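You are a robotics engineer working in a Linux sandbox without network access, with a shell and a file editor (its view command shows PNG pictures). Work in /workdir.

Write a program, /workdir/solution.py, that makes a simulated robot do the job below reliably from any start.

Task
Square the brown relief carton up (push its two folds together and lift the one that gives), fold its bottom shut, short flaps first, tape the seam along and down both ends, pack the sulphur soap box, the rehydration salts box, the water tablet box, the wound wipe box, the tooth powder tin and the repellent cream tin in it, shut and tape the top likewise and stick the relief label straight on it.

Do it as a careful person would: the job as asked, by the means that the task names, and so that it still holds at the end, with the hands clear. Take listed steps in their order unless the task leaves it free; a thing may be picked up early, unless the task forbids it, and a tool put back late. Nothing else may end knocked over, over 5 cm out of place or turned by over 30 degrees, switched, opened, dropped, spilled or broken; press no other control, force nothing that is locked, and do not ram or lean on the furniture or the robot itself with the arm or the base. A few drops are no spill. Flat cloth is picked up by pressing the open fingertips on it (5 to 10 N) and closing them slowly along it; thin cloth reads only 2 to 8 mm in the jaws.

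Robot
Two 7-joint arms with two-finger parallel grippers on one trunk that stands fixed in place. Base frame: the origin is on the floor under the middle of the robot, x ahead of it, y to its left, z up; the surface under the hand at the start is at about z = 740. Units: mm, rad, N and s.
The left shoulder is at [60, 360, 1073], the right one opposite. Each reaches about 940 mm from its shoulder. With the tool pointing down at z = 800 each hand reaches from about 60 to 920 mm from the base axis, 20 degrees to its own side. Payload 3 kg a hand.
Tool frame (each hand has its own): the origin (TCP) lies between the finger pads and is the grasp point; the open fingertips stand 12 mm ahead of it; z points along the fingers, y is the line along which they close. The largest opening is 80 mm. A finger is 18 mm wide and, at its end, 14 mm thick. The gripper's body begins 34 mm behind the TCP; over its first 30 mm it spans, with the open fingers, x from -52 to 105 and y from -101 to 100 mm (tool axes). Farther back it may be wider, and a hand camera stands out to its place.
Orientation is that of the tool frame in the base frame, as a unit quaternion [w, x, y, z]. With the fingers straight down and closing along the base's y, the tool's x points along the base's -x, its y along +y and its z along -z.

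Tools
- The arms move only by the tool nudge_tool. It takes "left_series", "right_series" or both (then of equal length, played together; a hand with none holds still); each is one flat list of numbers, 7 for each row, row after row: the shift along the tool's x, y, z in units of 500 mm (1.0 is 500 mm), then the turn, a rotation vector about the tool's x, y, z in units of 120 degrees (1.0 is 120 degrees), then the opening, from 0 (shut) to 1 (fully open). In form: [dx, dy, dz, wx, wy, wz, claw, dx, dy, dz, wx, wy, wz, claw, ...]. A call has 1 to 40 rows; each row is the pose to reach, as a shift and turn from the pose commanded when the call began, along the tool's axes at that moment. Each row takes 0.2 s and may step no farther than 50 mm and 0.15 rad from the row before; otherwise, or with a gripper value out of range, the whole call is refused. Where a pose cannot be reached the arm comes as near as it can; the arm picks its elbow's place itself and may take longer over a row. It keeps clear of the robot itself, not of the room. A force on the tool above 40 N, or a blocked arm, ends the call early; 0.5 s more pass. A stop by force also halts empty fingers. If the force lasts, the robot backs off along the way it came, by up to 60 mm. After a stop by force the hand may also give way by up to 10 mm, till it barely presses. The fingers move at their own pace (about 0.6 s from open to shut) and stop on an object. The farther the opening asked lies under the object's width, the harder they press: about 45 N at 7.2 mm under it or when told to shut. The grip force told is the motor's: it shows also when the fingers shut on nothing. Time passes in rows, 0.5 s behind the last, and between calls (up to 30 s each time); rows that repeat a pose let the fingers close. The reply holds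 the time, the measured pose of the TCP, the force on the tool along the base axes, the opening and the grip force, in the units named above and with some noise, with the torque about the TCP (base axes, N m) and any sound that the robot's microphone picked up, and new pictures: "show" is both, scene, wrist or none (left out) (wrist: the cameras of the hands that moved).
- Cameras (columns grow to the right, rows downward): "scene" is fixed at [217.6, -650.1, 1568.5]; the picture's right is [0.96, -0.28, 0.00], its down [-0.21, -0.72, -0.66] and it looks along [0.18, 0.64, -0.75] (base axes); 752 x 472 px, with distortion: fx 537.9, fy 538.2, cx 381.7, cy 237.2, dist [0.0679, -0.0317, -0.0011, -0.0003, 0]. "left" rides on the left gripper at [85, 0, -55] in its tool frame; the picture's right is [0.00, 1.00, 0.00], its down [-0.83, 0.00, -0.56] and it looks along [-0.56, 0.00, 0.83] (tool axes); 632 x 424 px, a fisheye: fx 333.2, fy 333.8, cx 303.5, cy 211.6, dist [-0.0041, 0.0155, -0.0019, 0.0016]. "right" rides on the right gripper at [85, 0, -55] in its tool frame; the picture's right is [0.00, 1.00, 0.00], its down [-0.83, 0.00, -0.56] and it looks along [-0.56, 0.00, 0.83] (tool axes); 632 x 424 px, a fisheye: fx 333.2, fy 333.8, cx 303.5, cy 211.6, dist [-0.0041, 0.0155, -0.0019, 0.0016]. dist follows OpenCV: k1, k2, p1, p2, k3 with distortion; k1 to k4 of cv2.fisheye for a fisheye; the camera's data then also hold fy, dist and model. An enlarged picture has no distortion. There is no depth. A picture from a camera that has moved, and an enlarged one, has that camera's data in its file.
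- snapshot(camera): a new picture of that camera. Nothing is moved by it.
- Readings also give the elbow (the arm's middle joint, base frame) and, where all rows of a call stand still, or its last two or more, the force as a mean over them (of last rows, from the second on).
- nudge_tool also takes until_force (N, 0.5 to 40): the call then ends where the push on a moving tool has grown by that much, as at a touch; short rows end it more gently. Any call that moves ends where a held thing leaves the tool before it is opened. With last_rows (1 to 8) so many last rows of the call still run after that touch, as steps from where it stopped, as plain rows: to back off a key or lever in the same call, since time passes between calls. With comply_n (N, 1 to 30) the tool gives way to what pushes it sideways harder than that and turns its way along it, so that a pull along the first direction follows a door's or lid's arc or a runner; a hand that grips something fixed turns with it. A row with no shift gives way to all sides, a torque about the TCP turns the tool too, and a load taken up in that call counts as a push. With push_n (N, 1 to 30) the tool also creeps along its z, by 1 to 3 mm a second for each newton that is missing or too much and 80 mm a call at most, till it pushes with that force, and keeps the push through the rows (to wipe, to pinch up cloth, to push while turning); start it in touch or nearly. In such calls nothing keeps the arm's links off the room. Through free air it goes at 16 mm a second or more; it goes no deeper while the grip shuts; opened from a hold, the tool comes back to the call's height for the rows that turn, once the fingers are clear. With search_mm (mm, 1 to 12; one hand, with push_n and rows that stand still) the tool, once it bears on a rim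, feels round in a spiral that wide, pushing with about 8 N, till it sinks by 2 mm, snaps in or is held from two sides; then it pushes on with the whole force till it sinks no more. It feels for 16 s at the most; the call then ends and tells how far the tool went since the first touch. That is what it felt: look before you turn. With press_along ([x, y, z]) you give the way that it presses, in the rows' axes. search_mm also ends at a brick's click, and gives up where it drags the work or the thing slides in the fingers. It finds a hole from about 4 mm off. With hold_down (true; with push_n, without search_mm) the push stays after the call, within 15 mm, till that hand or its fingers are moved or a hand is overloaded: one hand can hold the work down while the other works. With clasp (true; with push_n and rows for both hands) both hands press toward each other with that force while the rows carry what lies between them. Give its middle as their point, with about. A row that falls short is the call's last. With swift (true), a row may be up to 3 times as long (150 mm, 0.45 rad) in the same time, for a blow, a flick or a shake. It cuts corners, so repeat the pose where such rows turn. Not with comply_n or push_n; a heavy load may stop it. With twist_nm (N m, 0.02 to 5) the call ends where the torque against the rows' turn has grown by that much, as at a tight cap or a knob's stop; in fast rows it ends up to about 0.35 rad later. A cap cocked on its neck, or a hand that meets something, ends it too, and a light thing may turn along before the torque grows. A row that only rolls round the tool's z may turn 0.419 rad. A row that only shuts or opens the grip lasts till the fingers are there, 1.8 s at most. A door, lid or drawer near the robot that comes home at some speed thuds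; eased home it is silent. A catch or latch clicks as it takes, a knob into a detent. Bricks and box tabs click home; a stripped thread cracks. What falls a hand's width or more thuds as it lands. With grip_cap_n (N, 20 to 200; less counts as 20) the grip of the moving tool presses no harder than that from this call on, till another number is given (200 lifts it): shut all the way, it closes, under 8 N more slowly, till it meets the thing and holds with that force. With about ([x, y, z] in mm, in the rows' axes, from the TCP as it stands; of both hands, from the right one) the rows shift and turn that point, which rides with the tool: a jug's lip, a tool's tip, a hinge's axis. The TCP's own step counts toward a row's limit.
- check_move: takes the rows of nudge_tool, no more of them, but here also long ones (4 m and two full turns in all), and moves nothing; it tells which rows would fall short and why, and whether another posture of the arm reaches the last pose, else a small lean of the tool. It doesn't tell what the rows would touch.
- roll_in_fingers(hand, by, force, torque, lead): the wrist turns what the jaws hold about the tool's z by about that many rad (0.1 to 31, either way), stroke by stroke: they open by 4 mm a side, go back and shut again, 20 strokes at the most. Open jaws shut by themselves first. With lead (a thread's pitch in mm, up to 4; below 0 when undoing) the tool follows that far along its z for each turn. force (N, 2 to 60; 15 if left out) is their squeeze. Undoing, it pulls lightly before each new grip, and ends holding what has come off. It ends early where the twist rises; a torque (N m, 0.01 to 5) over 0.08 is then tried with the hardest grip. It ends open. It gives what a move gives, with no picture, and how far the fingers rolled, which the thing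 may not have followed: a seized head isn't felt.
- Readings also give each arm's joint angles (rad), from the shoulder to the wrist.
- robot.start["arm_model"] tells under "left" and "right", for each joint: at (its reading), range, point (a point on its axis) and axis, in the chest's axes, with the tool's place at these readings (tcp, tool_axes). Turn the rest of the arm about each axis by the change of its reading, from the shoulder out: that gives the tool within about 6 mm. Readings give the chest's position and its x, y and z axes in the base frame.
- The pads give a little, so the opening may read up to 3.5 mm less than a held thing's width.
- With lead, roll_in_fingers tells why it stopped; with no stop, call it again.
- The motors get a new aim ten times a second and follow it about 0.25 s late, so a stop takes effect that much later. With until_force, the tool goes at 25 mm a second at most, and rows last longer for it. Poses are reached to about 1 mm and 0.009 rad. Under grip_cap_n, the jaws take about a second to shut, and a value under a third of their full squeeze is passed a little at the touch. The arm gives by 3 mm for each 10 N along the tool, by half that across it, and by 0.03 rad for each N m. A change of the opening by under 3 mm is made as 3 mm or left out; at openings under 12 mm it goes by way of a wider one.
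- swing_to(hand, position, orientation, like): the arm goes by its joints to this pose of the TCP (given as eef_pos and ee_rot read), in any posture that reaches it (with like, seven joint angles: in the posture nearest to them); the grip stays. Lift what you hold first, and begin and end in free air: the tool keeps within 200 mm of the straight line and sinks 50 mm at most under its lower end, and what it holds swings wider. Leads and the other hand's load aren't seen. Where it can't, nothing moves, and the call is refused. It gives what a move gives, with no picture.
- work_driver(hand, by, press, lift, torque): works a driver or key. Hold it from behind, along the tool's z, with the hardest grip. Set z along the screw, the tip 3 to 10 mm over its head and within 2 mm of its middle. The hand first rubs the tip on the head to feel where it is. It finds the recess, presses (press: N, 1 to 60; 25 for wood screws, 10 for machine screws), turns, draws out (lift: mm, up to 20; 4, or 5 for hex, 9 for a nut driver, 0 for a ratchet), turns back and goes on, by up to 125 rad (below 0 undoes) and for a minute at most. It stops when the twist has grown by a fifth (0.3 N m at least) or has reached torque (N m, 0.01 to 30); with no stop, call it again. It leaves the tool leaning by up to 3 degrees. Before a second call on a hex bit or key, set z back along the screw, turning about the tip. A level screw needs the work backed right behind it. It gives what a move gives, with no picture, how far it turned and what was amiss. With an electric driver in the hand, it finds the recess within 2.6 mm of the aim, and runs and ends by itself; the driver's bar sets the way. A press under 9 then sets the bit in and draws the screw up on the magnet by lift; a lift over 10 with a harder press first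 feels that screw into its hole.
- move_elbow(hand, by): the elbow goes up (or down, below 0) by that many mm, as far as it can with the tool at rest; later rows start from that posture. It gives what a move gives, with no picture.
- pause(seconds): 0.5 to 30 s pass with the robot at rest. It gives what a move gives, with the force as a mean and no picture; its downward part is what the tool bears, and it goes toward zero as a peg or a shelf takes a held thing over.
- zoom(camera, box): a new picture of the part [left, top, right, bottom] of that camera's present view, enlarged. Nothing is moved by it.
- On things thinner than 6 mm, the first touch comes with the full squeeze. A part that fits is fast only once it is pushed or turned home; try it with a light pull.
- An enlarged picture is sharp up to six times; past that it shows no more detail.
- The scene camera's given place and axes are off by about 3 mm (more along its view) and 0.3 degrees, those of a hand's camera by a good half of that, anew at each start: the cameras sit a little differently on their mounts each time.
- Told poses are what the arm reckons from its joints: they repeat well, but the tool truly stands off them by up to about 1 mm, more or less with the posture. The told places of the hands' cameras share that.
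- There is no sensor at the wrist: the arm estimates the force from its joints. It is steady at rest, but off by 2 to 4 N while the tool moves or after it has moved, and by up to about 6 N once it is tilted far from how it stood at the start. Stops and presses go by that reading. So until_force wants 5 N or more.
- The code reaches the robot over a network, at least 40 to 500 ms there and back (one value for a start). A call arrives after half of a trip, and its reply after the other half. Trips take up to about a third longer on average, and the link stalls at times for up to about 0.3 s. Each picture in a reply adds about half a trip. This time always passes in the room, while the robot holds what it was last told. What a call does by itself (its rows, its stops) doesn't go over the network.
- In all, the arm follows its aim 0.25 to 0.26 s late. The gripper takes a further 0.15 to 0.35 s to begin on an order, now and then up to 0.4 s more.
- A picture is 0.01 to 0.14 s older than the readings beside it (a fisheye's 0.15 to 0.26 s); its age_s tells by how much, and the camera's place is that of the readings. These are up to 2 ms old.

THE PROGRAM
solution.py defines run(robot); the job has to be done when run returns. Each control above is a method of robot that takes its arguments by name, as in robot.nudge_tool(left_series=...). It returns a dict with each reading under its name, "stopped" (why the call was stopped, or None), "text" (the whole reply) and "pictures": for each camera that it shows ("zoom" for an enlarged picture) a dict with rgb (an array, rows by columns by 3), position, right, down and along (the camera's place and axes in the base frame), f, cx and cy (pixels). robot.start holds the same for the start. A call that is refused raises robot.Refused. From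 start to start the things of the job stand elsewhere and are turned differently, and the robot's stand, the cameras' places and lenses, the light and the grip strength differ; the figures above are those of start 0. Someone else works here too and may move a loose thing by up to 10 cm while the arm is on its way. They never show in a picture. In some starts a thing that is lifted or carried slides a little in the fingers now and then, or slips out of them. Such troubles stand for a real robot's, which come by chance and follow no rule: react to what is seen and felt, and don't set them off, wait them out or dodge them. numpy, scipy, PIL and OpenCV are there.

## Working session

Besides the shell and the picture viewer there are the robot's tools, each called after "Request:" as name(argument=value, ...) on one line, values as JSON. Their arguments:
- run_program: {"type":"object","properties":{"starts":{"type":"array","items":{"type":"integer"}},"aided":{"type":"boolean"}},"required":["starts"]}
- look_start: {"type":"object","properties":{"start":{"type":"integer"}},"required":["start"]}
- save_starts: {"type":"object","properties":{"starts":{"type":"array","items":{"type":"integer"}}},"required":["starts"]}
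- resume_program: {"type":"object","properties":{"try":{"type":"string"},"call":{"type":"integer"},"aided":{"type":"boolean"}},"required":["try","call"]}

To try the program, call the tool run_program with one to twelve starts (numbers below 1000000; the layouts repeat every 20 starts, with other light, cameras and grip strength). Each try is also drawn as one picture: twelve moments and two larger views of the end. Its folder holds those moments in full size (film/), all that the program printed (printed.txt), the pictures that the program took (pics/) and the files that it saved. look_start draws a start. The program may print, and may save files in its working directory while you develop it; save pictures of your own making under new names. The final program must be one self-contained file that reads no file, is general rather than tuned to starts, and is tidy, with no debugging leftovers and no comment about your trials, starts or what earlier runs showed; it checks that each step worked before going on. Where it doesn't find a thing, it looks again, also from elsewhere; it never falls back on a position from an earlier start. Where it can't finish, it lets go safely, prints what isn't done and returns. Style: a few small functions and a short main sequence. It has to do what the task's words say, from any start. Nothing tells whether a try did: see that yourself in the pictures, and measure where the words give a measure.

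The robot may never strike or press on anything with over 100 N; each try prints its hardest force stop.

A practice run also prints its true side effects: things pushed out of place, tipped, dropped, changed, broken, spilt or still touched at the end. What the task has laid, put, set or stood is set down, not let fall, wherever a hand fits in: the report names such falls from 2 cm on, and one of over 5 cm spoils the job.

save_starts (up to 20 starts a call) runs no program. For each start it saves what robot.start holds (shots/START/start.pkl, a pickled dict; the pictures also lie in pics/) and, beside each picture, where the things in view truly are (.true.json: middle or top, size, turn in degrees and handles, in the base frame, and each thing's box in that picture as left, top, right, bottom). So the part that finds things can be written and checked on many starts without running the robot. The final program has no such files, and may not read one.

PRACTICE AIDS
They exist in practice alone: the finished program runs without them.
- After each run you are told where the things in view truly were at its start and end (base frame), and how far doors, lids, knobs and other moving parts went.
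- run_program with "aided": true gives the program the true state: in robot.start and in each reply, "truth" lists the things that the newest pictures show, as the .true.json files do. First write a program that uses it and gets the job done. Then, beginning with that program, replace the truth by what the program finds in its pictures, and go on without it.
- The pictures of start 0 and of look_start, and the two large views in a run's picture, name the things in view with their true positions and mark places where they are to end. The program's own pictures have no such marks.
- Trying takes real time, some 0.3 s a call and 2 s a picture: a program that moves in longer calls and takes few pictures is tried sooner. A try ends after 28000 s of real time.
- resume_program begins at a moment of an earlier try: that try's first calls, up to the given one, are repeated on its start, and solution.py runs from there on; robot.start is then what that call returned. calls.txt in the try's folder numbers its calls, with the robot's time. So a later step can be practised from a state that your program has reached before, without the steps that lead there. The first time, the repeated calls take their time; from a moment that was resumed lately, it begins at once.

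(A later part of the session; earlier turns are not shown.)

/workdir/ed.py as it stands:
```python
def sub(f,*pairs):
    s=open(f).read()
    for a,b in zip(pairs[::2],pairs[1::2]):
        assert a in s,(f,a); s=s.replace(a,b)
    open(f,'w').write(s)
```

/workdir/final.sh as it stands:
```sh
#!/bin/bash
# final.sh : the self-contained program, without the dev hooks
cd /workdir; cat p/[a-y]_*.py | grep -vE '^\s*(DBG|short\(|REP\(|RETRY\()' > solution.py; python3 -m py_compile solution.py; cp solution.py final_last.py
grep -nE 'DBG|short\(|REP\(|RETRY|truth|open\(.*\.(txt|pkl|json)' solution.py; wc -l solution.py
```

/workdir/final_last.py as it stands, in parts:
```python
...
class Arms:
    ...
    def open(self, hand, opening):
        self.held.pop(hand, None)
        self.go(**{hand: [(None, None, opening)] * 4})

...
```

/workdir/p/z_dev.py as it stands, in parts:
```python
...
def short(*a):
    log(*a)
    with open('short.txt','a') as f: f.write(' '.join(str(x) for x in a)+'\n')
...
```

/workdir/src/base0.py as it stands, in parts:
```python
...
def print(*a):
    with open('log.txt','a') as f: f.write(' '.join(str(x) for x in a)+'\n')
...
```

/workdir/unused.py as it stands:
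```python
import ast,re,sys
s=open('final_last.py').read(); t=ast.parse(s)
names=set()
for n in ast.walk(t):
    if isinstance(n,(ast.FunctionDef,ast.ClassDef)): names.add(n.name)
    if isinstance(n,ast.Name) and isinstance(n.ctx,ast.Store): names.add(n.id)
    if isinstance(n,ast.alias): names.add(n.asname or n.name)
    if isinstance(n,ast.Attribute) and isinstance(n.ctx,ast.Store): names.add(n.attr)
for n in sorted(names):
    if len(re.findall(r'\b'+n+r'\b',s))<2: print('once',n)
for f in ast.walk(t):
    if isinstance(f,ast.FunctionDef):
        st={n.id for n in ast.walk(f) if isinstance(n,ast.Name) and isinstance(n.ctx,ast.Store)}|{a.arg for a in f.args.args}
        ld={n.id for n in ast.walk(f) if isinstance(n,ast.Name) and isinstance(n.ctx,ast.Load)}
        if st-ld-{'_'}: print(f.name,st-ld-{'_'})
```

```bash
cd /workdir && sed -n 118,301p p/a_core.py
```

```text
    def points(self, local):
        return self.o + np.array(local) @ self.R.T

    def local(self, p):
        return (p - self.o) @ self.R

    def moved(self, dx=0, dy=0, turn=0):
        return Place(*self(dx, dy, 0)[:2], self.yaw + turn, self.z)

    def tips(self, at, R, opening=None):
        """Hand pose with the fingertips' middle at a local point, turned by a local R."""
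        R = self.R @ R
        return self(*at) - TIP * R[:, 2], R, opening


# ---------------------------------------------------------------- motion

class Arms:
    """Moves the hands through absolute poses (position, rotation, opening in mm)."""

    def __init__(self, robot):
        self.robot, self.now = robot, robot.start
        self.aim = {h: (*self.pose(h), 80.0) for h, _ in HANDS}
        self.squint = {h: np.zeros(3) for h, _ in HANDS}
        self.gain = {h: np.ones(3) for h, _ in HANDS}
        self.held, self.pressing = {}, {}

    def pose(self, hand):
        w, x, y, z = self.now[hand + "_ee_rot"]
        return vec(*self.now[hand + "_eef_pos"]), Rotation.from_quat([x, y, z, w]).as_matrix()

    def force(self, hand):
        return vec(*self.now[hand + "_force"])

    def width(self, hand):
        return self.now[hand + "_grip_width"]

    def last_heard(self, sound):
        return any(line.startswith("heard") and line.endswith(sound) for line in self.now["text"].splitlines())

    def sync(self, *hands):
        for h in hands or self.aim:
            self.aim[h] = (*self.pose(h), self.aim[h][2])

    def rows(self, ways, step):
        """Cuts way points into rows, equally many for each hand; None keeps a value."""
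        last = {h: self.aim[h] for h in ways}
        rows = []
        for i in range(max(map(len, ways.values()))):
            goal = {h: tuple(a if v is None else v for a, v in zip(last[h], w[min(i, len(w) - 1)]))
                    for h, w in ways.items()}
            turn = {h: rotvec(last[h][1].T @ goal[h][1]) for h in ways}
            n = max(1, *(int(np.ceil(max(np.linalg.norm(goal[h][0] - last[h][0]) / step,
                                         np.linalg.norm(turn[h]) / 0.12) - 1e-6)) for h in ways))
            for t in np.arange(1, n + 1) / n:
                rows.append({h: (last[h][0] + t * (goal[h][0] - last[h][0]),
                                 last[h][1] @ Rotation.from_rotvec(t * turn[h]).as_matrix(),
                                 goal[h][2]) for h in ways})
            last = goal
        return rows

    def series(self, hand, rows):
        p0, R0, _ = self.aim[hand]
        return [float(v) for p, R, opening in (row[hand] for row in rows)
                for v in (*R0.T @ (p - p0) / 500, *rotvec(R0.T @ R) / np.radians(120), opening / 80)]

    def go(self, step=40, show="none", slack=14, **kw):
        """go(left=way, right=way, ...); returns True if until_force ended the move."""
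        ways = {h: kw.pop(h) for h, _ in HANDS if h in kw}
        self.follow_creep({h: self.pressing.pop(h) for h in ways if h in self.pressing})
        rows = self.rows({h: w if isinstance(w, list) else [w] for h, w in ways.items()}, step)
        goal = rows[-1]
        while rows:
            n = 1
            while n < min(40, len(rows)) and all(
                    np.linalg.norm(rotvec(self.aim[h][1].T @ rows[n][h][1])) < 2 for h in ways):
                n += 1
            part, rows = rows[:n], rows[n:]
            self.now = self.robot.nudge_tool(show="none" if rows else show, **kw,
                                             **{h + "_series": self.series(h, part) for h in ways})
            self.aim.update(part[-1])
            if self.now["stopped"]:
                self.sync()
            elif "push_n" in kw:
                self.follow_creep(dict.fromkeys(ways, kw["push_n"]))
            if self.touched():
                return True
            if any(gap(self.pose(h), self.aim[h]) > 14 for h in ways):
                self.sync(*ways)
                check(all(gap(self.pose(h), goal[h]) <= slack for h in ways), "a pose was out of reach")
                break
        return False

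    def touched(self):
        """Whether the last move ended at an awaited touch; anything else that ended it is trouble."""
        stopped = self.now["stopped"] or ""
        for h, width in self.held.items():
            if self.width(h) < width - 10 or "left the tool" in stopped:
                del self.held[h]
                raise Slipped(f"something slipped out of the {h} hand")
        check(not stopped or "as much as was asked" in stopped, stopped)
        return bool(stopped)

    def both(self, poses, **kw):
        """Follows a list of {hand: pose}."""
        return self.go(**{h: [p[h] for p in poses] for h in poses[0]}, **kw)

    def follow_creep(self, newtons):
        """A pressing hand finds its own height; its aim lies lower by as much as the arm gives."""
        for h, newton in newtons.items():
            p, R, opening = self.aim[h]
            self.aim[h] = vec(*p[:2], self.pose(h)[0][2] - 0.15 * newton * (1 + R[2, 2] ** 2)), R, opening

    def shifted(self, hand, by, opening=None):
        return self.aim[hand][0] + by, None, opening

    def raised(self, hand, height):
        return self.shifted(hand, Z * max(0, TABLE + height - self.aim[hand][0][2]))

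    def grip(self, hand, newton=200):
        self.go(**{hand: [(None, None, 0)] * 4}, grip_cap_n=newton)
        self.held[hand] = self.width(hand)
        return self.held[hand]

    def open(self, hand, opening):
        self.held.pop(hand, None)
        self.go(**{hand: [(None, None, opening)] * 4})

    def press(self, hand, newton, way=(STILL,) * 8, **kw):
        """Follows the way while pressing down."""
        self.go(**{hand: list(way)}, push_n=newton, press_along=floats(-self.aim[hand][1][2]), **kw)

    def hold_down(self, hand, newton, rows=8):
        self.press(hand, newton, [STILL] * rows, hold_down=True)
        self.pressing[hand] = newton

    def swing(self, hand, pose, like=None):
        """Goes to a pose in a posture like the one given; if it must, it goes straight and changes posture there."""
        x, y, z, w = Rotation.from_matrix(pose[1]).as_quat()
        by_joints = partial(self.robot.swing_to, hand=hand, position=floats(pose[0]), orientation=floats((w, x, y, z)),
                            like=floats(like or elbow_up(hand, pose)))
        try:
            self.now = by_joints()
        except self.robot.Refused:
            self.go(**{hand: pose}, slack=ANY)
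            with suppress(self.robot.Refused):
                self.now = by_joints()
        self.sync(hand)
        self.touched()

    def rise(self, hand):
        """Goes up clear of the bench; an arm too folded or stretched for that makes for its middle reach as well."""
        self.go(**{hand: self.raised(hand, CARRY)}, slack=ANY)
        p = self.raised(hand, CARRY)[0]
        if p[2] > self.aim[hand][0][2] + 80:
            p[:2] += unit(p[:2] - SHOULDER[hand]) * np.clip(500 - reach(hand, p), -120, 120)
            self.go(**{hand: (p, None, None)}, step=20, slack=80)

    def travel(self, hand, pose, slack=80):
        """Takes the hand over everything on the bench to a pose."""
        above = vec(*pose[0][:2], max(pose[0][2], TABLE + CARRY))
        above[:2] -= unit(above[:2] - SHOULDER[hand]) * max(0, reach(hand, above) - 750)
        self.rise(hand)
        self.swing(hand, (above, *pose[1:]))
        self.go(**{hand: pose}, slack=slack)

    def look(self, *hands):
        """Comes to rest and gives those hands' pictures."""
        self.go(show="wrist", **{h: STILL for h in hands})
        self.sync(*hands)
        return [self.picture(h) for h in hands]

    def look_from(self, **ways):
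        self.go(slack=ANY, **ways)
        return self.look(*ways)

    def picture(self, hand):
        pic = self.now["pictures"][hand]
        axes = np.array([pic["right"], pic["down"], pic["along"]])
        return dict(pic, axes=Rotation.from_rotvec(self.squint[hand]).as_matrix().T @ axes, opening=self.width(hand),
                    rgb=develop(pic["rgb"], self.gain[hand]))

    def wait(self, seconds):
        self.now = self.robot.pause(seconds=seconds)
```

```bash
cd /workdir && cat > t_sl.py <<'EOF'
import glob,re
seen=set()
for d in sorted(glob.glob('runs/1[1-9]*_start*')):
    try: L=open(d+'/short.txt').read().split('\n')
    except: continue
    s=d.split('start')[1]
    for k,l in enumerate(L):
        m=re.match(r'(\d+)\[(\d+)\](\w) (\w)\[([^\]]*)\].*held thing left',l)
        if not m: continue
        ctx=[x for x in L[:k] if x.startswith('> ')][-1]
        if not re.match('> (stow|set_aside)',ctx): continue
        nxt=[x for x in L[k:k+8] if 'fit@' in x][:1]
        print(d[5:],ctx[2:],'|',m[1],m[3],m[5],'->',nxt and nxt[0].split('|')[-1])
EOF
python3 t_sl.py; grep -n "^4\(1[6-9]\|2[01]\)\[" runs/173_start44/log.txt | cut -c1-170
```

```text
134_start26 stow @246 tooth powder tin left | 248 S 520,-169,1009 ->  [674,-87,757] y-162 t0
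158_start276 stow @212 sulphur soap box left | 214 S 570,-40,1021 ->  [559,-32,764] y60 t90
158_start276 stow @294 sulphur soap box left | 296 S 534,-11,1022 ->  [534,-7,764] y130 t90
158_start326 stow @303 sulphur soap box left | 305 S 418,14,1026 ->  [414,22,754] y174 t0
173_start44 stow @419 repellent cream tin left | 421 S 612,-138,1010 ->  [-653,-457,25] y-147 t89
529:416[1006] l[760,244,856] F[-1,0,-1] q[0.1,0.7,0.0,1.5,-0.0,0.9,-2.0] 
531:417[1008] l[759,244,792] F[0,0,-2] q[0.1,0.9,0.0,1.5,-0.0,0.8,-2.0] 
532:418[1009] l[758,244,766] F[-1,0,0] q[0.1,0.9,0.0,1.5,-0.0,0.7,-2.0] 
533:419[1012] l[758,244,765] F[-1,0,0] w48.6 q[0.1,0.9,0.0,1.5,-0.0,0.7,-2.0] 
535:420[1014] l[758,245,1009] F[-2,-1,-1] w48.6 q[0.1,0.6,0.0,1.4,-0.0,1.2,-2.0] 
536:421[1018]S l[612,-138,1010] F[-1,-1,-1] q[0.8,0.7,-0.1,1.3,0.0,1.2,0.8] (left hand): the held thing left the tool; the commanded pose is now the measured one
```

```bash
cd /workdir && sed -n 1,117p p/a_core.py; cat p/d_carton.py
```

```text
"""Sets up the relief carton, packs it, tapes it shut and labels it.

Things are found by their colours in the hand cameras' pictures, and placed by fitting their outlines.
Lengths are in mm and angles in degrees; heights count from the bench. STEPS, at the end, is the job.
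"""
from collections import namedtuple
from contextlib import suppress
from functools import partial
from itertools import product

import cv2
import numpy as np
from scipy.optimize import minimize
from scipy.spatial.transform import Rotation

X, Y, Z = np.eye(3)
SIDE = {"left": 1, "right": -1}
HANDS = SIDE.items()
SHOULDER = {"left": (60, 360), "right": (60, -360)}
TABLE = 740.0
TIP = 12.0                      # fingertips ahead of the grasp point
CARRY = 270.0                   # a height that clears everything on the bench
STILL = (None, None, None)      # a way point that changes nothing
ANY = np.inf                    # slack for a move that need not arrive


class Trouble(Exception):
    """A step did not work."""


class Slipped(Trouble):
    """A held thing left the fingers."""


def check(worked, complaint):
    if not worked:
        raise Trouble(complaint)


# ---------------------------------------------------------------- geometry

def vec(*v):
    return np.array(v, float)


def floats(values):
    return [float(v) for v in values]


def sin(deg):
    return np.sin(np.radians(deg))


def cos(deg):
    return np.cos(np.radians(deg))


def unit(v):
    return np.asarray(v, float) / np.linalg.norm(v)


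def wrap(deg, period=360):
    return (deg + period / 2) % period - period / 2


def rot(axis, deg):
    return Rotation.from_rotvec(axis * np.radians(deg)).as_matrix()


def rotvec(R):
    return Rotation.from_matrix(R).as_rotvec()


def down(yaw):
    """Fingers down; at yaw 0 they close along y and the camera is on the robot's side."""
    return rot(Z, yaw) @ np.diag([-1.0, 1.0, -1.0])


def reach(hand, p):
    return np.linalg.norm(p[:2] - SHOULDER[hand])


def lifted(pose, by):
    return pose[0] + by * Z, pose[1], pose[2]


def gap(a, b):
    """How far two poses are apart, in mm."""
    return max(np.linalg.norm(a[0] - b[0]), 90 * np.linalg.norm(rotvec(a[1].T @ b[1])))


def azimuth(hand, p):
    x, y = p[:2] - SHOULDER[hand]
    return np.degrees(np.arctan2(y, x))


def twist(hand, pose):
    """How far from mid-range the wrist of a hand pointing down is turned."""
    yaw = np.degrees(np.arctan2(-pose[1][0, 1], pose[1][1, 1]))
    return wrap(yaw - azimuth(hand, pose[0]) + 45 * SIDE[hand])


def elbow_up(hand, pose):
    """Roughly the joint angles of an arm that has its hand pointing down and its elbow on top."""
    return np.radians([-SIDE[hand] * azimuth(hand, pose[0]), 10, 0, 120, 0, 60, SIDE[hand] * twist(hand, pose) - 45])


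class Place:
    """A frame on the table: calling it turns local coordinates into base ones."""

    def __init__(self, x, y, yaw, z=0, pitch=0, roll=0):
        self.o, self.yaw, self.z, self.pitch, self.roll = vec(x, y, TABLE + z), yaw, z, pitch, roll
        self.R = Rotation.from_euler("ZYX", (yaw, pitch, roll), degrees=True).as_matrix()

    def __call__(self, *v):
        return self.o + self.R @ vec(*v)

# ---------------------------------------------------------------- setting the carton up

def drag_flat(arms, bench, to):
    """Slides the flat carton under two fingertips to where both hands have room."""
    for _ in range(4):
        flat = bench.flat = search(arms, "right", bench.flat.moved(0, -95), find_flat)
        if alike(flat, to, 14, 4):
            return flat
        a, b = flat(0, -95, 0), to(0, -95, 0)
        way = [Place(*(a + t * (b - a))[:2], flat.yaw * (1 - t * t)).tips((0, 0, 8), down(0), 80)
               for t in np.linspace(0, 1, 8)]
        arms.go(right=[lifted(way[0], 100), lifted(way[0], 12)])
        arms.press("right", 8, [STILL] * 12)
        arms.press("right", 8, [lifted(pose, arms.aim["right"][0][2] - pose[0][2]) for pose in way], step=10)
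        bench.flat = to
    raise Trouble("the flat carton would not slide")


def at_folds(flat, left, right, z):
    return {"left": (flat(0, left, z), flat.R @ down(-90), 45), "right": (flat(0, right, z), flat.R @ down(90), 45)}


def lifting(flat, angle):
    """The left hand stops one fold while the right one pushes the other up on its arc."""
    nip = np.interp(angle, (10, 20), (3.3, 0))
    right = at_folds(flat, 0, nip - 105.5 - 0.38 * angle - 190 * cos(angle), max(16, 7 + 190 * sin(angle)))["right"]
    return dict(at_folds(flat, 119 - nip, 0, 14.5), right=right)


def squeeze(arms, place):
    """The force with which the hands press toward each other along a place's y."""
    return (arms.force("left") - arms.force("right")) @ place.R[:, 1] / 2


def squeezing(flat, angle):
    """Both hands at the folds while the carton stands on the crease between them."""
    rise = np.degrees(np.arctan2(190 * sin(angle), 220 + 190 * cos(angle))) - 11
    lean, y = 0.3 * max(0, angle - 75), -110 - 0.35 * (angle - 30)
    left = vec(0, y + 220 * cos(rise) + 9 * cos(lean), 14 + 220 * sin(rise) - 9 * sin(lean))
    right = vec(0, y - 190 * cos(angle - rise) - 9 * cos(lean / 2), 7 + 190 * sin(angle - rise) - 9 * sin(lean / 2))
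    return {"left": (flat(*left), flat.R @ rot(X, -lean) @ down(-90), 45),
            "right": (flat(*right), flat.R @ rot(X, lean / 2) @ down(90), 45)}


def press_flat(arms, tube, corner):
    way = [tube.tips((0, -2 * WIDE * cos(a), 2 * WIDE * sin(a) + 6), down(0), 80) for a in np.linspace(corner, 2, 12)]
    arms.go(right=[lifted(way[0], 60), *way, lifted(way[-1], 100)], step=15)


def square_up(arms, bench):
    """Pushes the two folds together and on past square, so that the carton stays open."""
    flat = drag_flat(arms, bench, bench.opening)
    arms.both([at_folds(flat, 133, -323, z) for z in (220, 40)])
    arms.both([at_folds(flat, 133, -323, 16)], step=10)
    arms.both([lifting(flat, 2)], step=3)
    arms.both([lifting(flat, angle) for angle in range(4, 31, 2)])
    if squeeze(arms, flat) > 14:
        arms.both([lifting(flat, angle) for angle in range(28, 1, -2)] + [at_folds(flat, 133, -323, 16)])
        raise Trouble("the fold did not give")
    arms.both([squeezing(flat, angle) for angle in range(35, 124, 4)])
    arms.wait(30)
    arms.both([squeezing(flat, angle) for angle in range(118, 85, -4)])
    arms.go(left=arms.shifted("left", vec(0, 60, 60)), right=arms.shifted("right", vec(0, -40, 60)))
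    tube, corner = find_tube(arms, flat)
    if corner < 71:
        press_flat(arms, tube, corner)
        raise Trouble("the carton did not stay square")


def clasp(box, half, z, roll=0, steep=False):
    """The right fingertips lie flat on one wall and turn it; a left fingertip is its pivot."""
    pitch, side, drop = (35, 25, 5) if steep else (12, 30, 0)
    R = rot(Z, -side) @ rot(X, pitch - 90) @ down(90)
    lean = np.interp(z, (140, 195), (20, 0)) * (roll == -180)
    return {"left": box.tips(vec(0, half, z - drop) - R @ vec(9, -54, 0), R, 80),
            "right": box.tips((0, -half - 9 * sin(lean), z), rot(X, -lean) @ rot(Y, roll) @ rot(X, 90) @ down(-90), 60)}


def tumble(arms, box, to, half, heights, angle):
    """Lifts the carton between both hands and turns its near side up by the angle."""
    above = clasp(box, half + 70, 350, -angle)
    arms.swing("left", above["left"], [.5, .3, .3, 2.2, 2.3, .6, .4])
    arms.swing("right", above["right"], [.5, .4, -.7, 1.9, .9, 2, .4 - np.radians(angle)])
    arms.both([above, clasp(box, half + 30, heights[0], -angle)])
    arms.both([clasp(box, half - 6, heights[0], -angle)], step=5)
    check(squeeze(arms, box) > 6, "the carton is not between the hands")
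    low = heights[1] < 120
    arms.both([clasp(b, half - 6, 195, -angle * part) for b, part in ((box, 1), (to, 0.75), (to, 0.5), (to, 0))]
              + [clasp(to, half - 6, max(120, heights[1] + 10), 0, steep) for steep in (False, low)], step=15)
    arms.both([clasp(to, half - 6, heights[1] - 2, 0, low)], step=5)
    arms.both([clasp(to, half + 20, heights[1], 0, low)], step=8)
    arms.both([clasp(to, half + 70, 350, 0, low)], slack=80)
    arms.swing("right", view_pose(to, "right"), [.3, -.5, -.4, 2.2, 0, 1.5, -1.6])
    arms.swing("left", view_pose(to, "left"), [.8, -.5, .1, 2.2, 0, 1.2, 0])


def stand_bottom_up(arms, bench):
    x, y, _ = bench.spot.o
    tube, corner = find_tube(arms, bench.flat)
    tumble(arms, tube.moved(0, -135 * cos(corner) / sin(corner)), Place(x + 39, y, 0), LONG, (135, 141), 90)
    bench.crease = UPTURNED
    find_box(arms, bench, (0, 0, 0, 0), Place(x, y, 90))


def tuck_short_flaps(arms, bench):
    """Folds the bottom's short flaps far in, so that they spring back no more than to level."""
    def pushing(phi, lean, reach=42, out=0):
        poses = {}
        for h, s in HANDS:
            R = rot(X, -s * lean) @ down(0)
            at = vec(24, s * (LONG + 2 + out - reach * sin(phi)), UPTURNED + reach * cos(phi)) - s * 14 * R[:, 1]
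            poses[h] = bench.box.moved(turn=-90).tips(at, R, 0)
        return poses

    way = [pushing(phi, np.interp(phi, (0, 66, 110, 125, 155), (75, 35, 35, 32, 14))) for phi in range(0, 156, 5)]
    arms.both([pushing(0, 40, 150, 60), pushing(0, 75, 42, 40)] + way[::3] + way[-1:])
    arms.wait(30)
    arms.both(way[:11:-3] + [pushing(30, 45, 60), pushing(0, 30, 150, 60)], slack=80)
    find_box(arms, bench, (0, 90, 0, 90))
    check(min(bench.flaps[1::2]) > 60, "the short flaps did not stay folded")


def steer(arms, bench):
    """Pinches the left flap and slides the carton to where it can be taped."""
    def pinching(t, up, opening):
        place = Place(*(box.o + t * (to.o - box.o))[:2], box.yaw + t * (to.yaw - box.yaw))
        return place(0, WIDE - 1, bench.crease + 75 + up), place.R @ down(0), opening

    box, to = bench.box, bench.spot
    arms.go(left=arms.shifted("left", vec(0, 100, 0)), right=pinching(0, 110, 60))
    arms.go(right=pinching(0, 0, 60), step=20)
    check(arms.grip("right") > 0.8, "the flap was not between the fingers")
    arms.go(right=[pinching(t, 1, 0) for t in np.linspace(0, 1, 12)])
    arms.open("right", 60)
    arms.go(right=pinching(1, 80, 60))
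    find_box(arms, bench, bench.flaps, to)
    check(alike(bench.box, to, 20, 8), "the carton did not follow the hand")


def on_flap(box, side, crease, phi, reach=58, lean=25, out=0, skew=0):
    """The fingertips on the outside of a flap that is folded in by phi; side 0 is the left wall."""
    R = rot(X, -lean)
    at = vec(0, (LONG if side % 180 else WIDE) + out - reach * sin(phi) + 3 * cos(phi),
             crease + reach * cos(phi) + 5 * sin(phi)) + np.clip(90 - phi - lean, -9, 9) * R[:, 1]
    return box.moved(turn=side).tips(at, rot(Y, skew) @ R @ down(-90), 0 if skew else 50)


def on_long_flaps(box, crease, *how):
    return {"left": on_flap(box, 0, crease, *how), "right": on_flap(box, 180, crease, *how)}


def crease_long_flaps(arms, bench):
    """Keeps the long flaps down till their creases have set and lets them go."""
    arms.wait(30)
    way = (70,), (45,), (30, 80), (0, 170, 10, 40)
    arms.both([on_long_flaps(bench.box, bench.crease, *how) for how in way], slack=80)
    find_box(arms, bench, (55, 90, 55, 90))
    check(min(bench.flaps[::2]) > 35, "the long flaps did not stay folded")


def fold_long_flaps(arms, bench):
    arms.both([on_long_flaps(bench.box, UPTURNED, *how) for how in ((0, 170, 10, 40), (0, 62, 25, 30))])
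    arms.both([on_long_flaps(bench.box, UPTURNED, phi) for phi in (*range(0, 91, 10), 93)])
    crease_long_flaps(arms, bench)


def turn_upright(arms, bench):
    """The carton is set down less askew, which keeps the right forearm off the leaflet."""
    to = Place(bench.spot.o[0] - 15, bench.spot.o[1], 10)
    tumble(arms, bench.box, to, WIDE, (117, 72), 180)
    bench.crease = RIM
    find_box(arms, bench, (0, 0, 0, 0), to)


def splay_long_flaps(arms, bench):
    """Bends the top's long flaps out of the hand's way."""
    def splaying(phi, up=0):
        return {h: bench.box.tips((0, s * (85 + 70 * sin(phi)), RIM + 2 + 70 * cos(phi) + up),
                                  rot(X, -s * np.interp(phi, (0, 60), (14, 8))) @ down(-s * 90), 50) for h, s in HANDS}

    arms.both([splaying(10, 150), splaying(-7, 50)])
    arms.both([splaying(phi) for phi in (-7, *range(0, 101, 10))], step=15)
    arms.wait(25)
    arms.both([splaying(70), splaying(40), splaying(40, 100)], slack=80)
    find_box(arms, bench, SPLAYED)
    check(max(bench.flaps[::2]) < -45, "the long flaps did not stay open")


def fold_top(arms, bench):
    """Folds the short flaps, and holds them down while the long ones follow."""
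    def on_short_flaps(phi, out=0, up=0):
        return {h: lifted(on_flap(box, -s * 90, RIM, phi, 60 - phi / 9, lean, out, -12), up)
                for (h, s), lean in zip(HANDS, (8, 0))}

    def fold(hand, side):
        outside = on_flap(box, side, RIM, -65, 85, out=20)
        arms.go(**{hand: [lifted(outside, 100), outside] + [
            on_flap(box, side, RIM, phi, np.interp(phi, (-65, 0), (85, 60)), np.interp(phi, (0, 40), (25, 38)))
            for phi in (-65, *range(-60, 20, 10), *range(20, 90, 4))]})

    box = bench.box
    arms.both([on_short_flaps(0, 15, 90), on_short_flaps(0, 15), *map(on_short_flaps, (*range(0, 91, 10), 96))])
    arms.wait(15)
    arms.both([on_short_flaps(70), on_short_flaps(45), on_short_flaps(45, 20, 70)])
    R = rot(X, 10) @ down(90)
    arms.go(left=box.tips((0, 230, 260), down(-90)))
    arms.go(right=[box.tips((0, -45, 230), R, 80), box.tips((0, -45, 150), R)])
    arms.go(right=box.tips((0, -45, 85), R), step=8)
    arms.hold_down("right", 10, 10)
    fold("left", 0)
    arms.hold_down("left", 15, 15)
    arms.go(right=[box.tips((0, -55, 130), R), box.tips((0, -70, 220), R)])
    fold("right", 180)
    arms.go(right=on_flap(box, 180, RIM, 92, 60, 38))
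    crease_long_flaps(arms, bench)
```

```bash
cd /workdir && cat p/g_label.py p/h_main.py; grep -E "TROUBLE|RETRY|Trying|thud|left the tool" runs/173_start44/short.txt | head -8 | cut -c1-200; grep -E "TROUBLE|RETRY|Trying|thud|left the tool" runs/173_start1008/short.txt | head -8 | cut -c1-200
```

```text
# ---------------------------------------------------------------- labelling

TOP = RIM + 2.5


def pinch(label, x, z, pitch, opening=None):
    """Left hand pose at the label's near end, one finger above it and one below."""
    return label.tips((x, 0, z), rot(Y, pitch - 90) @ down(-90), opening)


def turn_shut_carton(arms, bench):
    """A fingertip on each long wall turns the carton to the heading at which the left arm can label it."""
    def pushers(turn, gap, z):
        b = box.moved(turn=turn)
        return {h: b.tips((20 + s * 55, s * (WIDE + 9 + gap), z), rot(X, -s * 10) @ down(-s * 90), 0) for h, s in HANDS}

    box = bench.box
    by = SEAM - 55 - box.yaw
    arms.both([pushers(0, 25, 220), pushers(0, 12, 68)])
    bench.box = box.moved(turn=by / 2)
    arms.both([pushers(turn, 0, 68) for turn in np.linspace(0, by, 15)], step=10)
    arms.both([pushers(by, 12, 68), pushers(by, 25, 220)], slack=80)
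    find_box(arms, bench, (90, 90, 90, 90), box.moved(turn=by))
    check(alike(bench.box, box.moved(turn=by), 50, 12), "the carton did not turn")


def take_label(arms, label):
    label = search(arms, "left", label, find_label)
    arms.swing("left", pinch(label, -90, 220, 40), [.3, .3, .6, 2.4, -2, .8, .8])
    arms.go(left=[pinch(label, -80, 150, 40, 44), pinch(label, -60, 84, 40)])
    arms.go(left=pinch(label, -38, 84, 40), step=8)
    arms.go(left=pinch(label, -38, 90, 40, 20), step=8)
    arms.open("left", 12)
    arms.grip("left")
    arms.go(left=[pinch(label, -35, 105, 40), pinch(label, -25, 135, 40), pinch(label, -25, 190, 40)], step=6)
    white = share(arms.look("left")[0], "white", block(label, (-10, 40), (-25, 25), (75,)))
    check(white < 0.4, "the label stayed on its feeder")


def lay_label(arms, label):
    """Lays the label's far end down, holds it there and lets the rest follow."""
    R = rot(Y, 28) @ down(180)
    arms.go(left=pinch(label, -6, TOP + 130, 42), right=label.tips((60, -300, 280), down(180), 50))
    arms.go(left=pinch(label, -6, TOP + 85, 42))
    arms.go(left=[pinch(label, x, TOP + z, 42) for x, z in ((-6, 72), (-20, 52), (-31, 28))], step=4)
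    arms.go(right=[label.tips((70, -60, TOP + 130), R), label.tips((40, 0, TOP + 30), R)])
    arms.go(right=label.tips((38, 0, TOP + 8), R), step=8)
    arms.hold_down("right", 8)
    arms.open("left", 20)
    arms.go(left=pinch(label, -60, TOP + 42, 42), step=3)
    arms.go(left=[pinch(label, -110, TOP + 110, 42), pinch(label.moved(0, 200), -60, TOP + 200, 42)], slack=80)
    for x in (40, 15, -15, -42):
        arms.go(right=[arms.shifted("right", 15 * Z), label.tips((x, 0, TOP + 15), down(180), 44),
                       label.tips((x, 0, TOP + 3), down(180))], step=15)
        arms.press("right", 10)


def stick_label(arms, bench):
    goal = bench.box.moved(0, 46)
    take_label(arms, bench.label)
    lay_label(arms, goal)
    found = fit(carton_views(arms, bench.box), "white", label_shape(TOP), [(*goal.o[:2], goal.yaw)], (10, 10, 6))
    check(found.match > 0.7 and alike(found.place, goal, 25, 6), "the label is not straight on the carton")


# ---------------------------------------------------------------- the job

STEPS = (("make room for the carton", make_room),
         ("lay the tape gun ready", park_gun),
         ("square the carton up", square_up),
         ("stand it bottom up", stand_bottom_up),
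         ("fold the bottom's short flaps", tuck_short_flaps),
         ("turn it for taping", steer),
         ("fold the bottom's long flaps", fold_long_flaps),
         ("tape the bottom", tape_shut),
         ("lay the tape gun aside", park_gun),
         ("turn the carton upright", turn_upright),
         ("turn it for packing", steer),
         ("open its top", splay_long_flaps),
         ("pack the goods", pack),
         ("fold the top", fold_top),
         ("tape the top", tape_shut),
         ("put the tape gun back", return_gun),
         ("turn the carton for labelling", turn_shut_carton),
         ("stick the label on", stick_label))


def withdraw(arms):
    """Sets down what is still held and takes both hands up."""
    arms.sync()
    for hand in list(arms.held):
        with suppress(Trouble):
            arms.go(**{hand: arms.shifted(hand, Z * (TABLE + TIP - arms.aim[hand][0][2]))}, step=5, until_force=6)
        arms.open(hand, min(80, arms.width(hand) + 20))
    for hand in SIDE:
        with suppress(Trouble):
            arms.go(**{hand: arms.raised(hand, 350)}, step=20, slack=ANY)


def start_afresh(arms, bench):
    withdraw(arms)
    for hand in "right", "left":
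        rest(arms, hand)
    if bench.box:
        find_box(arms, bench, bench.flaps)


def attempt(arms, bench, step, tries=8):
    """Does a step; after trouble it withdraws, looks at the carton anew and tries again."""
    for done in range(tries):
        try:
            if done:
                start_afresh(arms, bench)
            return step(arms, bench)
        except Trouble as trouble:
            if done == tries - 1:
                raise
            print("Trying again:", trouble)
            RETRY(trouble)


def run(robot):
    arms, todo = Arms(robot), list(STEPS)
    try:
        bench = Bench(arms)
        while todo:
            attempt(arms, bench, todo[0][1])
            del todo[0]
    except (Trouble, robot.Refused) as trouble:
        withdraw(arms)
        print(f"Stopped: {trouble}. Not done: {', '.join(name for name, _ in todo)}.")
115[326]S r[618,-357,1163] F[0,-2,-1] w0.0 q[-0.7,0.6,0.6,1.3,0.6,2.1,1.0] (right hand): the held thing left the tool; the commanded pose is now the measured one
   115 TEXT ['heard: thud', 'stopped (right hand): the held thing left the tool; the commanded pose is now the measured one']
223[577]S r[533,-542,1016] F[-1,0,-1] w0.0 q[-0.4,-0.0,0.1,2.2,0.0,1.0,0.0] (right hand): the held thing left the tool; the commanded pose is now the measured one
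   223 TEXT ['heard: thud', 'stopped (right hand): the held thing left the tool; the commanded pose is now the measured one']
RETRY 223 something slipped out of the right hand ['recover_gun:1102', 'tend_gun:1087', 'turn_gun:1060', 'travel:281', 'swing:266', 'touched:217']
RETRY 252 the tape does not lie as it should ['tape_shut:1288']
421[1018]S l[612,-138,1010] F[-1,-1,-1] q[0.8,0.7,-0.1,1.3,0.0,1.2,0.8] (left hand): the held thing left the tool; the commanded pose is now the measured one
   421 TEXT ['heard: thud', 'stopped (left hand): the held thing left the tool; the commanded pose is now the measured one']
25[46] r[376,-780,816] F[-2,0,-2] w0.0 q[-1.0,0.4,0.1,2.4,0.8,0.3,-1.6] in row 5 (right hand): the held thing left the tool; the commanded pose is now the measured one
```

```bash
cd /workdir && python3 - <<'EOF'
from ed import sub
sub('p/h_main.py','except (Trouble, robot.Refused) as trouble:','except Exception as trouble:')
EOF
./final.sh && python3 unused.py; awk 'length>120{print FILENAME": "FNR": "length}' solution.py
```

```text
1613 solution.py
once __call__
once run
```

Request:
run_program(starts=[1012,1013,1014,1015,1016,1017,1018,1019,1020,1021,1022,1023])

```text
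start 1012: the program ran to its end; ended at 994 s after 402 calls; force stops 0; side effects: none; picture: runs/174_start1012/film.png
truly, at the start (base frame, mm): brown relief carton middle [436.0, -162.0, 742.0], turned -105.0 degrees; sulphur soap box middle [505.0, 200.0, 754.0], turned 8.0 degrees; brown relief carton inside top [398.0, -152.0, 838.0], turned -105.0 degrees; rehydration salts box middle [337.0, 177.0, 756.0], turned -81.0 degrees; water tablet box middle [254.0, 208.0, 752.0], turned 110.0 degrees; wound wipe box middle [309.0, 56.0, 755.0], turned -45.0 degrees; tooth powder tin middle [648.0, 189.0, 757.0], turned -63.0 degrees; repellent cream tin middle [421.0, 210.0, 754.0], turned -178.0 degrees; relief label middle [508.0, 59.0, 815.0], turned -88.0 degrees; brown relief carton left top flap middle [527.0, -170.0, 749.0], turned to 0.0 degrees (shut 90.0, open 0.0); brown relief carton front top flap middle [527.0, -186.0, 742.0], turned to 0.0 degrees (shut 90.0, open 0.0); brown relief carton left wall middle [440.0, -147.0, 749.0], turned to 2.0 degrees (shut 90.0, open 0.0); brown relief carton back top flap middle [478.0, -369.0, 752.0], turned to 0.0 degrees (shut 90.0, open 0.0); brown relief carton back wall middle [387.0, -345.0, 752.0], turned to 178.0 degrees (shut 90.0, open 0.0); brown relief carton right top flap middle [471.0, -383.0, 745.0], turned to -0.0 degrees (shut 90.0, open 0.0); label feeder middle [536.0, 60.0, 777.0], turned -88.0 degrees
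truly, at the end (base frame, mm): brown relief carton middle [468.0, -145.0, 787.0], turned -24.0 degrees; relief label middle [452.0, -192.0, 835.0], turned -114.0 degrees; brown relief carton back top flap middle [410.0, -279.0, 833.0], turned to 90.0 degrees (shut 90.0, open 0.0); brown relief carton left top flap middle [371.0, -208.0, 829.0], turned to 89.9 degrees (shut 90.0, open 0.0); brown relief carton front top flap middle [448.0, -189.0, 833.0], turned to 90.2 degrees (shut 90.0, open 0.0); brown relief carton right top flap middle [487.0, -260.0, 829.0], turned to 89.9 degrees (shut 90.0, open 0.0)
truly, parts that move: brown relief carton left top flap turns from 90 (shut) to 0 (open) degrees: 0 at the start, 0 to 100.8 on the way, 89.9 at the end; brown relief carton front top flap turns from 90 (shut) to 0 (open) degrees: 0 at the start, -99.7 to 90.7 on the way, 90.2 at the end; brown relief carton left wall turns from 90 (shut) to 0 (open) degrees: 2 at the start, 2 to 135 on the way, 89.4 at the end; brown relief carton back top flap turns from 90 (shut) to 0 (open) degrees: 0 at the start, -99.4 to 90.3 on the way, 90 at the end; brown relief carton back wall turns from 90 (shut) to 0 (open) degrees: 178 at the start, 45 to 178 on the way, 90.6 at the end; brown relief carton right top flap turns from 90 (shut) to 0 (open) degrees: -0 at the start, -0 to 101.6 on the way, 89.9 at the end; brown relief carton right wall turns from 90 (shut) to 0 (open) degrees: 2 at the start, 2 to 135 on the way, 89.4 at the end; brown relief carton back bottom flap turns from 90 (shut) to 0 (open) degrees: 0 at the start, 0 to 90.3 on the way, 90 at the end

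start 1013: the program ran to its end; ended at 1078 s after 435 calls; force stops 0; side effects: none; picture: runs/174_start1013/film.png
truly, at the start (base frame, mm): brown relief carton middle [499.0, -118.0, 742.0], turned -80.0 degrees; sulphur soap box middle [387.0, 60.0, 754.0], turned -27.0 degrees; brown relief carton inside top [460.0, -125.0, 838.0], turned -80.0 degrees; rehydration salts box middle [722.0, 307.0, 756.0], turned 33.0 degrees; water tablet box middle [386.0, 143.0, 752.0], turned -10.0 degrees; wound wipe box middle [536.0, 74.0, 755.0], turned -112.0 degrees; tooth powder tin middle [534.0, 289.0, 757.0], turned 113.0 degrees; repellent cream tin middle [521.0, 176.0, 754.0], turned 162.0 degrees; relief label middle [628.0, 98.0, 815.0], turned -81.0 degrees; brown relief carton back top flap middle [623.0, -290.0, 752.0], turned to 0.0 degrees (shut 90.0, open 0.0); brown relief carton right top flap middle [622.0, -305.0, 745.0], turned to -0.0 degrees (shut 90.0, open 0.0); brown relief carton back wall middle [531.0, -305.0, 752.0], turned to 178.0 degrees (shut 90.0, open 0.0); carton leaflet middle [842.0, -279.0, 873.0], turned -87.0 degrees; brown relief carton right wall middle [533.0, -320.0, 745.0], turned to 2.0 degrees (shut 90.0, open 0.0); brown relief carton back bottom flap middle [438.0, -321.0, 752.0], turned to 0.0 degrees (shut 90.0, open 0.0); brown relief carton front top flap middle [592.0, -102.0, 742.0], turned to 0.0 degrees (shut 90.0, open 0.0)
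truly, at the end (base frame, mm): brown relief carton middle [513.0, -164.0, 787.0], turned -24.0 degrees; relief label middle [495.0, -214.0, 835.0], turned -115.0 degrees; brown relief carton left top flap middle [417.0, -227.0, 829.0], turned to 89.9 degrees (shut 90.0, open 0.0); brown relief carton back top flap middle [456.0, -298.0, 833.0], turned to 90.0 degrees (shut 90.0, open 0.0); brown relief carton front top flap middle [493.0, -208.0, 833.0], turned to 90.1 degrees (shut 90.0, open 0.0); brown relief carton right top flap middle [533.0, -280.0, 829.0], turned to 89.9 degrees (shut 90.0, open 0.0)
truly, parts that move: brown relief carton back top flap turns from 90 (shut) to 0 (open) degrees: 0 at the start, -98.1 to 90.3 on the way, 90 at the end; brown relief carton right top flap turns from 90 (shut) to 0 (open) degrees: -0 at the start, -0 to 100.9 on the way, 89.9 at the end; brown relief carton back wall turns from 90 (shut) to 0 (open) degrees: 178 at the start, 45.5 to 178 on the way, 90.8 at the end; brown relief carton right wall turns from 90 (shut) to 0 (open) degrees: 2 at the start, 2 to 134.5 on the way, 89.2 at the end; brown relief carton back bottom flap turns from 90 (shut) to 0 (open) degrees: 0 at the start, 0 to 90.3 on the way, 90 at the end; brown relief carton front top flap turns from 90 (shut) to 0 (open) degrees: 0 at the start, -100.5 to 90.8 on the way, 90.1 at the end; brown relief carton right bottom flap turns from 90 (shut) to 0 (open) degrees: -0 at the start, -0 to 146.2 on the way, 89.8 at the end; brown relief carton left wall turns from 90 (shut) to 0 (open) degrees: 2 at the start, 2 to 134.5 on the way, 89.2 at the end

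start 1014: the program ran to its end; ended at 1097 s after 457 calls; force stops 0; side effects: none; picture: runs/174_start1014/film.png
truly, at the start (base frame, mm): brown relief carton middle [543.0, -70.0, 742.0], turned -82.0 degrees; sulphur soap box middle [427.0, 424.0, 754.0], turned 177.0 degrees; brown relief carton inside top [504.0, -76.0, 838.0], turned -82.0 degrees; rehydration salts box middle [500.0, 317.0, 756.0], turned -134.0 degrees; water tablet box middle [416.0, 283.0, 752.0], turned -93.0 degrees; wound wipe box middle [517.0, 198.0, 755.0], turned -154.0 degrees; tooth powder tin middle [652.0, 413.0, 757.0], turned -103.0 degrees; repellent cream tin middle [611.0, 332.0, 754.0], turned 160.0 degrees; relief label middle [633.0, 172.0, 815.0], turned -75.0 degrees; brown relief carton left bottom flap middle [452.0, -68.0, 749.0], turned to 0.0 degrees (shut 90.0, open 0.0); brown relief carton left wall middle [541.0, -55.0, 749.0], turned to 2.0 degrees (shut 90.0, open 0.0); brown relief carton front bottom flap middle [451.0, -83.0, 742.0], turned to 0.0 degrees (shut 90.0, open 0.0); brown relief carton left top flap middle [630.0, -42.0, 749.0], turned to 0.0 degrees (shut 90.0, open 0.0); brown relief carton front top flap middle [636.0, -56.0, 742.0], turned to 0.0 degrees (shut 90.0, open 0.0); brown relief carton back bottom flap middle [478.0, -271.0, 752.0], turned to 0.0 degrees (shut 90.0, open 0.0); brown relief carton back wall middle [571.0, -258.0, 752.0], turned to 178.0 degrees (shut 90.0, open 0.0)
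truly, at the end (base frame, mm): brown relief carton middle [544.0, -76.0, 787.0], turned -23.0 degrees; relief label middle [528.0, -122.0, 835.0], turned -113.0 degrees; brown relief carton back top flap middle [484.0, -209.0, 833.0], turned to 89.9 degrees (shut 90.0, open 0.0); brown relief carton left top flap middle [446.0, -140.0, 829.0], turned to 89.9 degrees (shut 90.0, open 0.0); brown relief carton front top flap middle [525.0, -120.0, 833.0], turned to 90.2 degrees (shut 90.0, open 0.0); brown relief carton right top flap middle [564.0, -189.0, 829.0], turned to 89.9 degrees (shut 90.0, open 0.0)
truly, parts that move: brown relief carton left bottom flap turns from 90 (shut) to 0 (open) degrees: 0 at the start, 0 to 146.6 on the way, 89.8 at the end; brown relief carton left wall turns from 90 (shut) to 0 (open) degrees: 2 at the start, 2 to 135 on the way, 90.8 at the end; brown relief carton front bottom flap turns from 90 (shut) to 0 (open) degrees: 0 at the start, -0.2 to 90.3 on the way, 90 at the end; brown relief carton left top flap turns from 90 (shut) to 0 (open) degrees: 0 at the start, 0 to 101.3 on the way, 89.9 at the end; brown relief carton front top flap turns from 90 (shut) to 0 (open) degrees: 0 at the start, -99.3 to 90.6 on the way, 90.2 at the end; brown relief carton back bottom flap turns from 90 (shut) to 0 (open) degrees: 0 at the start, 0 to 90.3 on the way, 90 at the end; brown relief carton back wall turns from 90 (shut) to 0 (open) degrees: 178 at the start, 45 to 178 on the way, 89.2 at the end; brown relief carton right bottom flap turns from 90 (shut) to 0 (open) degrees: -0 at the start, -0 to 145.8 on the way, 89.8 at the end

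start 1015: the program ran to its end; ended at 1062 s after 416 calls; force stops 0; side effects: none; picture: runs/174_start1015/film.png
truly, at the start (base frame, mm): brown relief carton middle [530.0, -264.0, 742.0], turned -79.0 degrees; sulphur soap box middle [396.0, -105.0, 754.0], turned -109.0 degrees; brown relief carton inside top [491.0, -271.0, 838.0], turned -79.0 degrees; rehydration salts box middle [766.0, 114.0, 756.0], turned 64.0 degrees; water tablet box middle [514.0, 139.0, 752.0], turned -55.0 degrees; wound wipe box middle [490.0, -62.0, 755.0], turned -99.0 degrees; tooth powder tin middle [489.0, 224.0, 757.0], turned -6.0 degrees; repellent cream tin middle [605.0, 232.0, 754.0], turned 2.0 degrees; relief label middle [626.0, -37.0, 815.0], turned -90.0 degrees; brown relief carton left top flap middle [615.0, -233.0, 749.0], turned to 0.0 degrees (shut 90.0, open 0.0); brown relief carton front top flap middle [622.0, -247.0, 742.0], turned to 0.0 degrees (shut 90.0, open 0.0); label feeder middle [654.0, -37.0, 777.0], turned -90.0 degrees; brown relief carton left wall middle [527.0, -249.0, 749.0], turned to 2.0 degrees (shut 90.0, open 0.0); brown relief carton back top flap middle [657.0, -433.0, 752.0], turned to 0.0 degrees (shut 90.0, open 0.0); brown relief carton back wall middle [565.0, -451.0, 752.0], turned to 178.0 degrees (shut 90.0, open 0.0); carton leaflet middle [887.0, -308.0, 873.0], turned -99.0 degrees
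truly, at the end (base frame, mm): brown relief carton middle [495.0, -180.0, 787.0], turned -24.0 degrees; relief label middle [481.0, -230.0, 835.0], turned -114.0 degrees; brown relief carton back top flap middle [437.0, -314.0, 833.0], turned to 89.9 degrees (shut 90.0, open 0.0); brown relief carton left top flap middle [398.0, -243.0, 829.0], turned to 89.9 degrees (shut 90.0, open 0.0); brown relief carton front top flap middle [475.0, -224.0, 833.0], turned to 90.1 degrees (shut 90.0, open 0.0); brown relief carton right top flap middle [514.0, -295.0, 829.0], turned to 89.9 degrees (shut 90.0, open 0.0)
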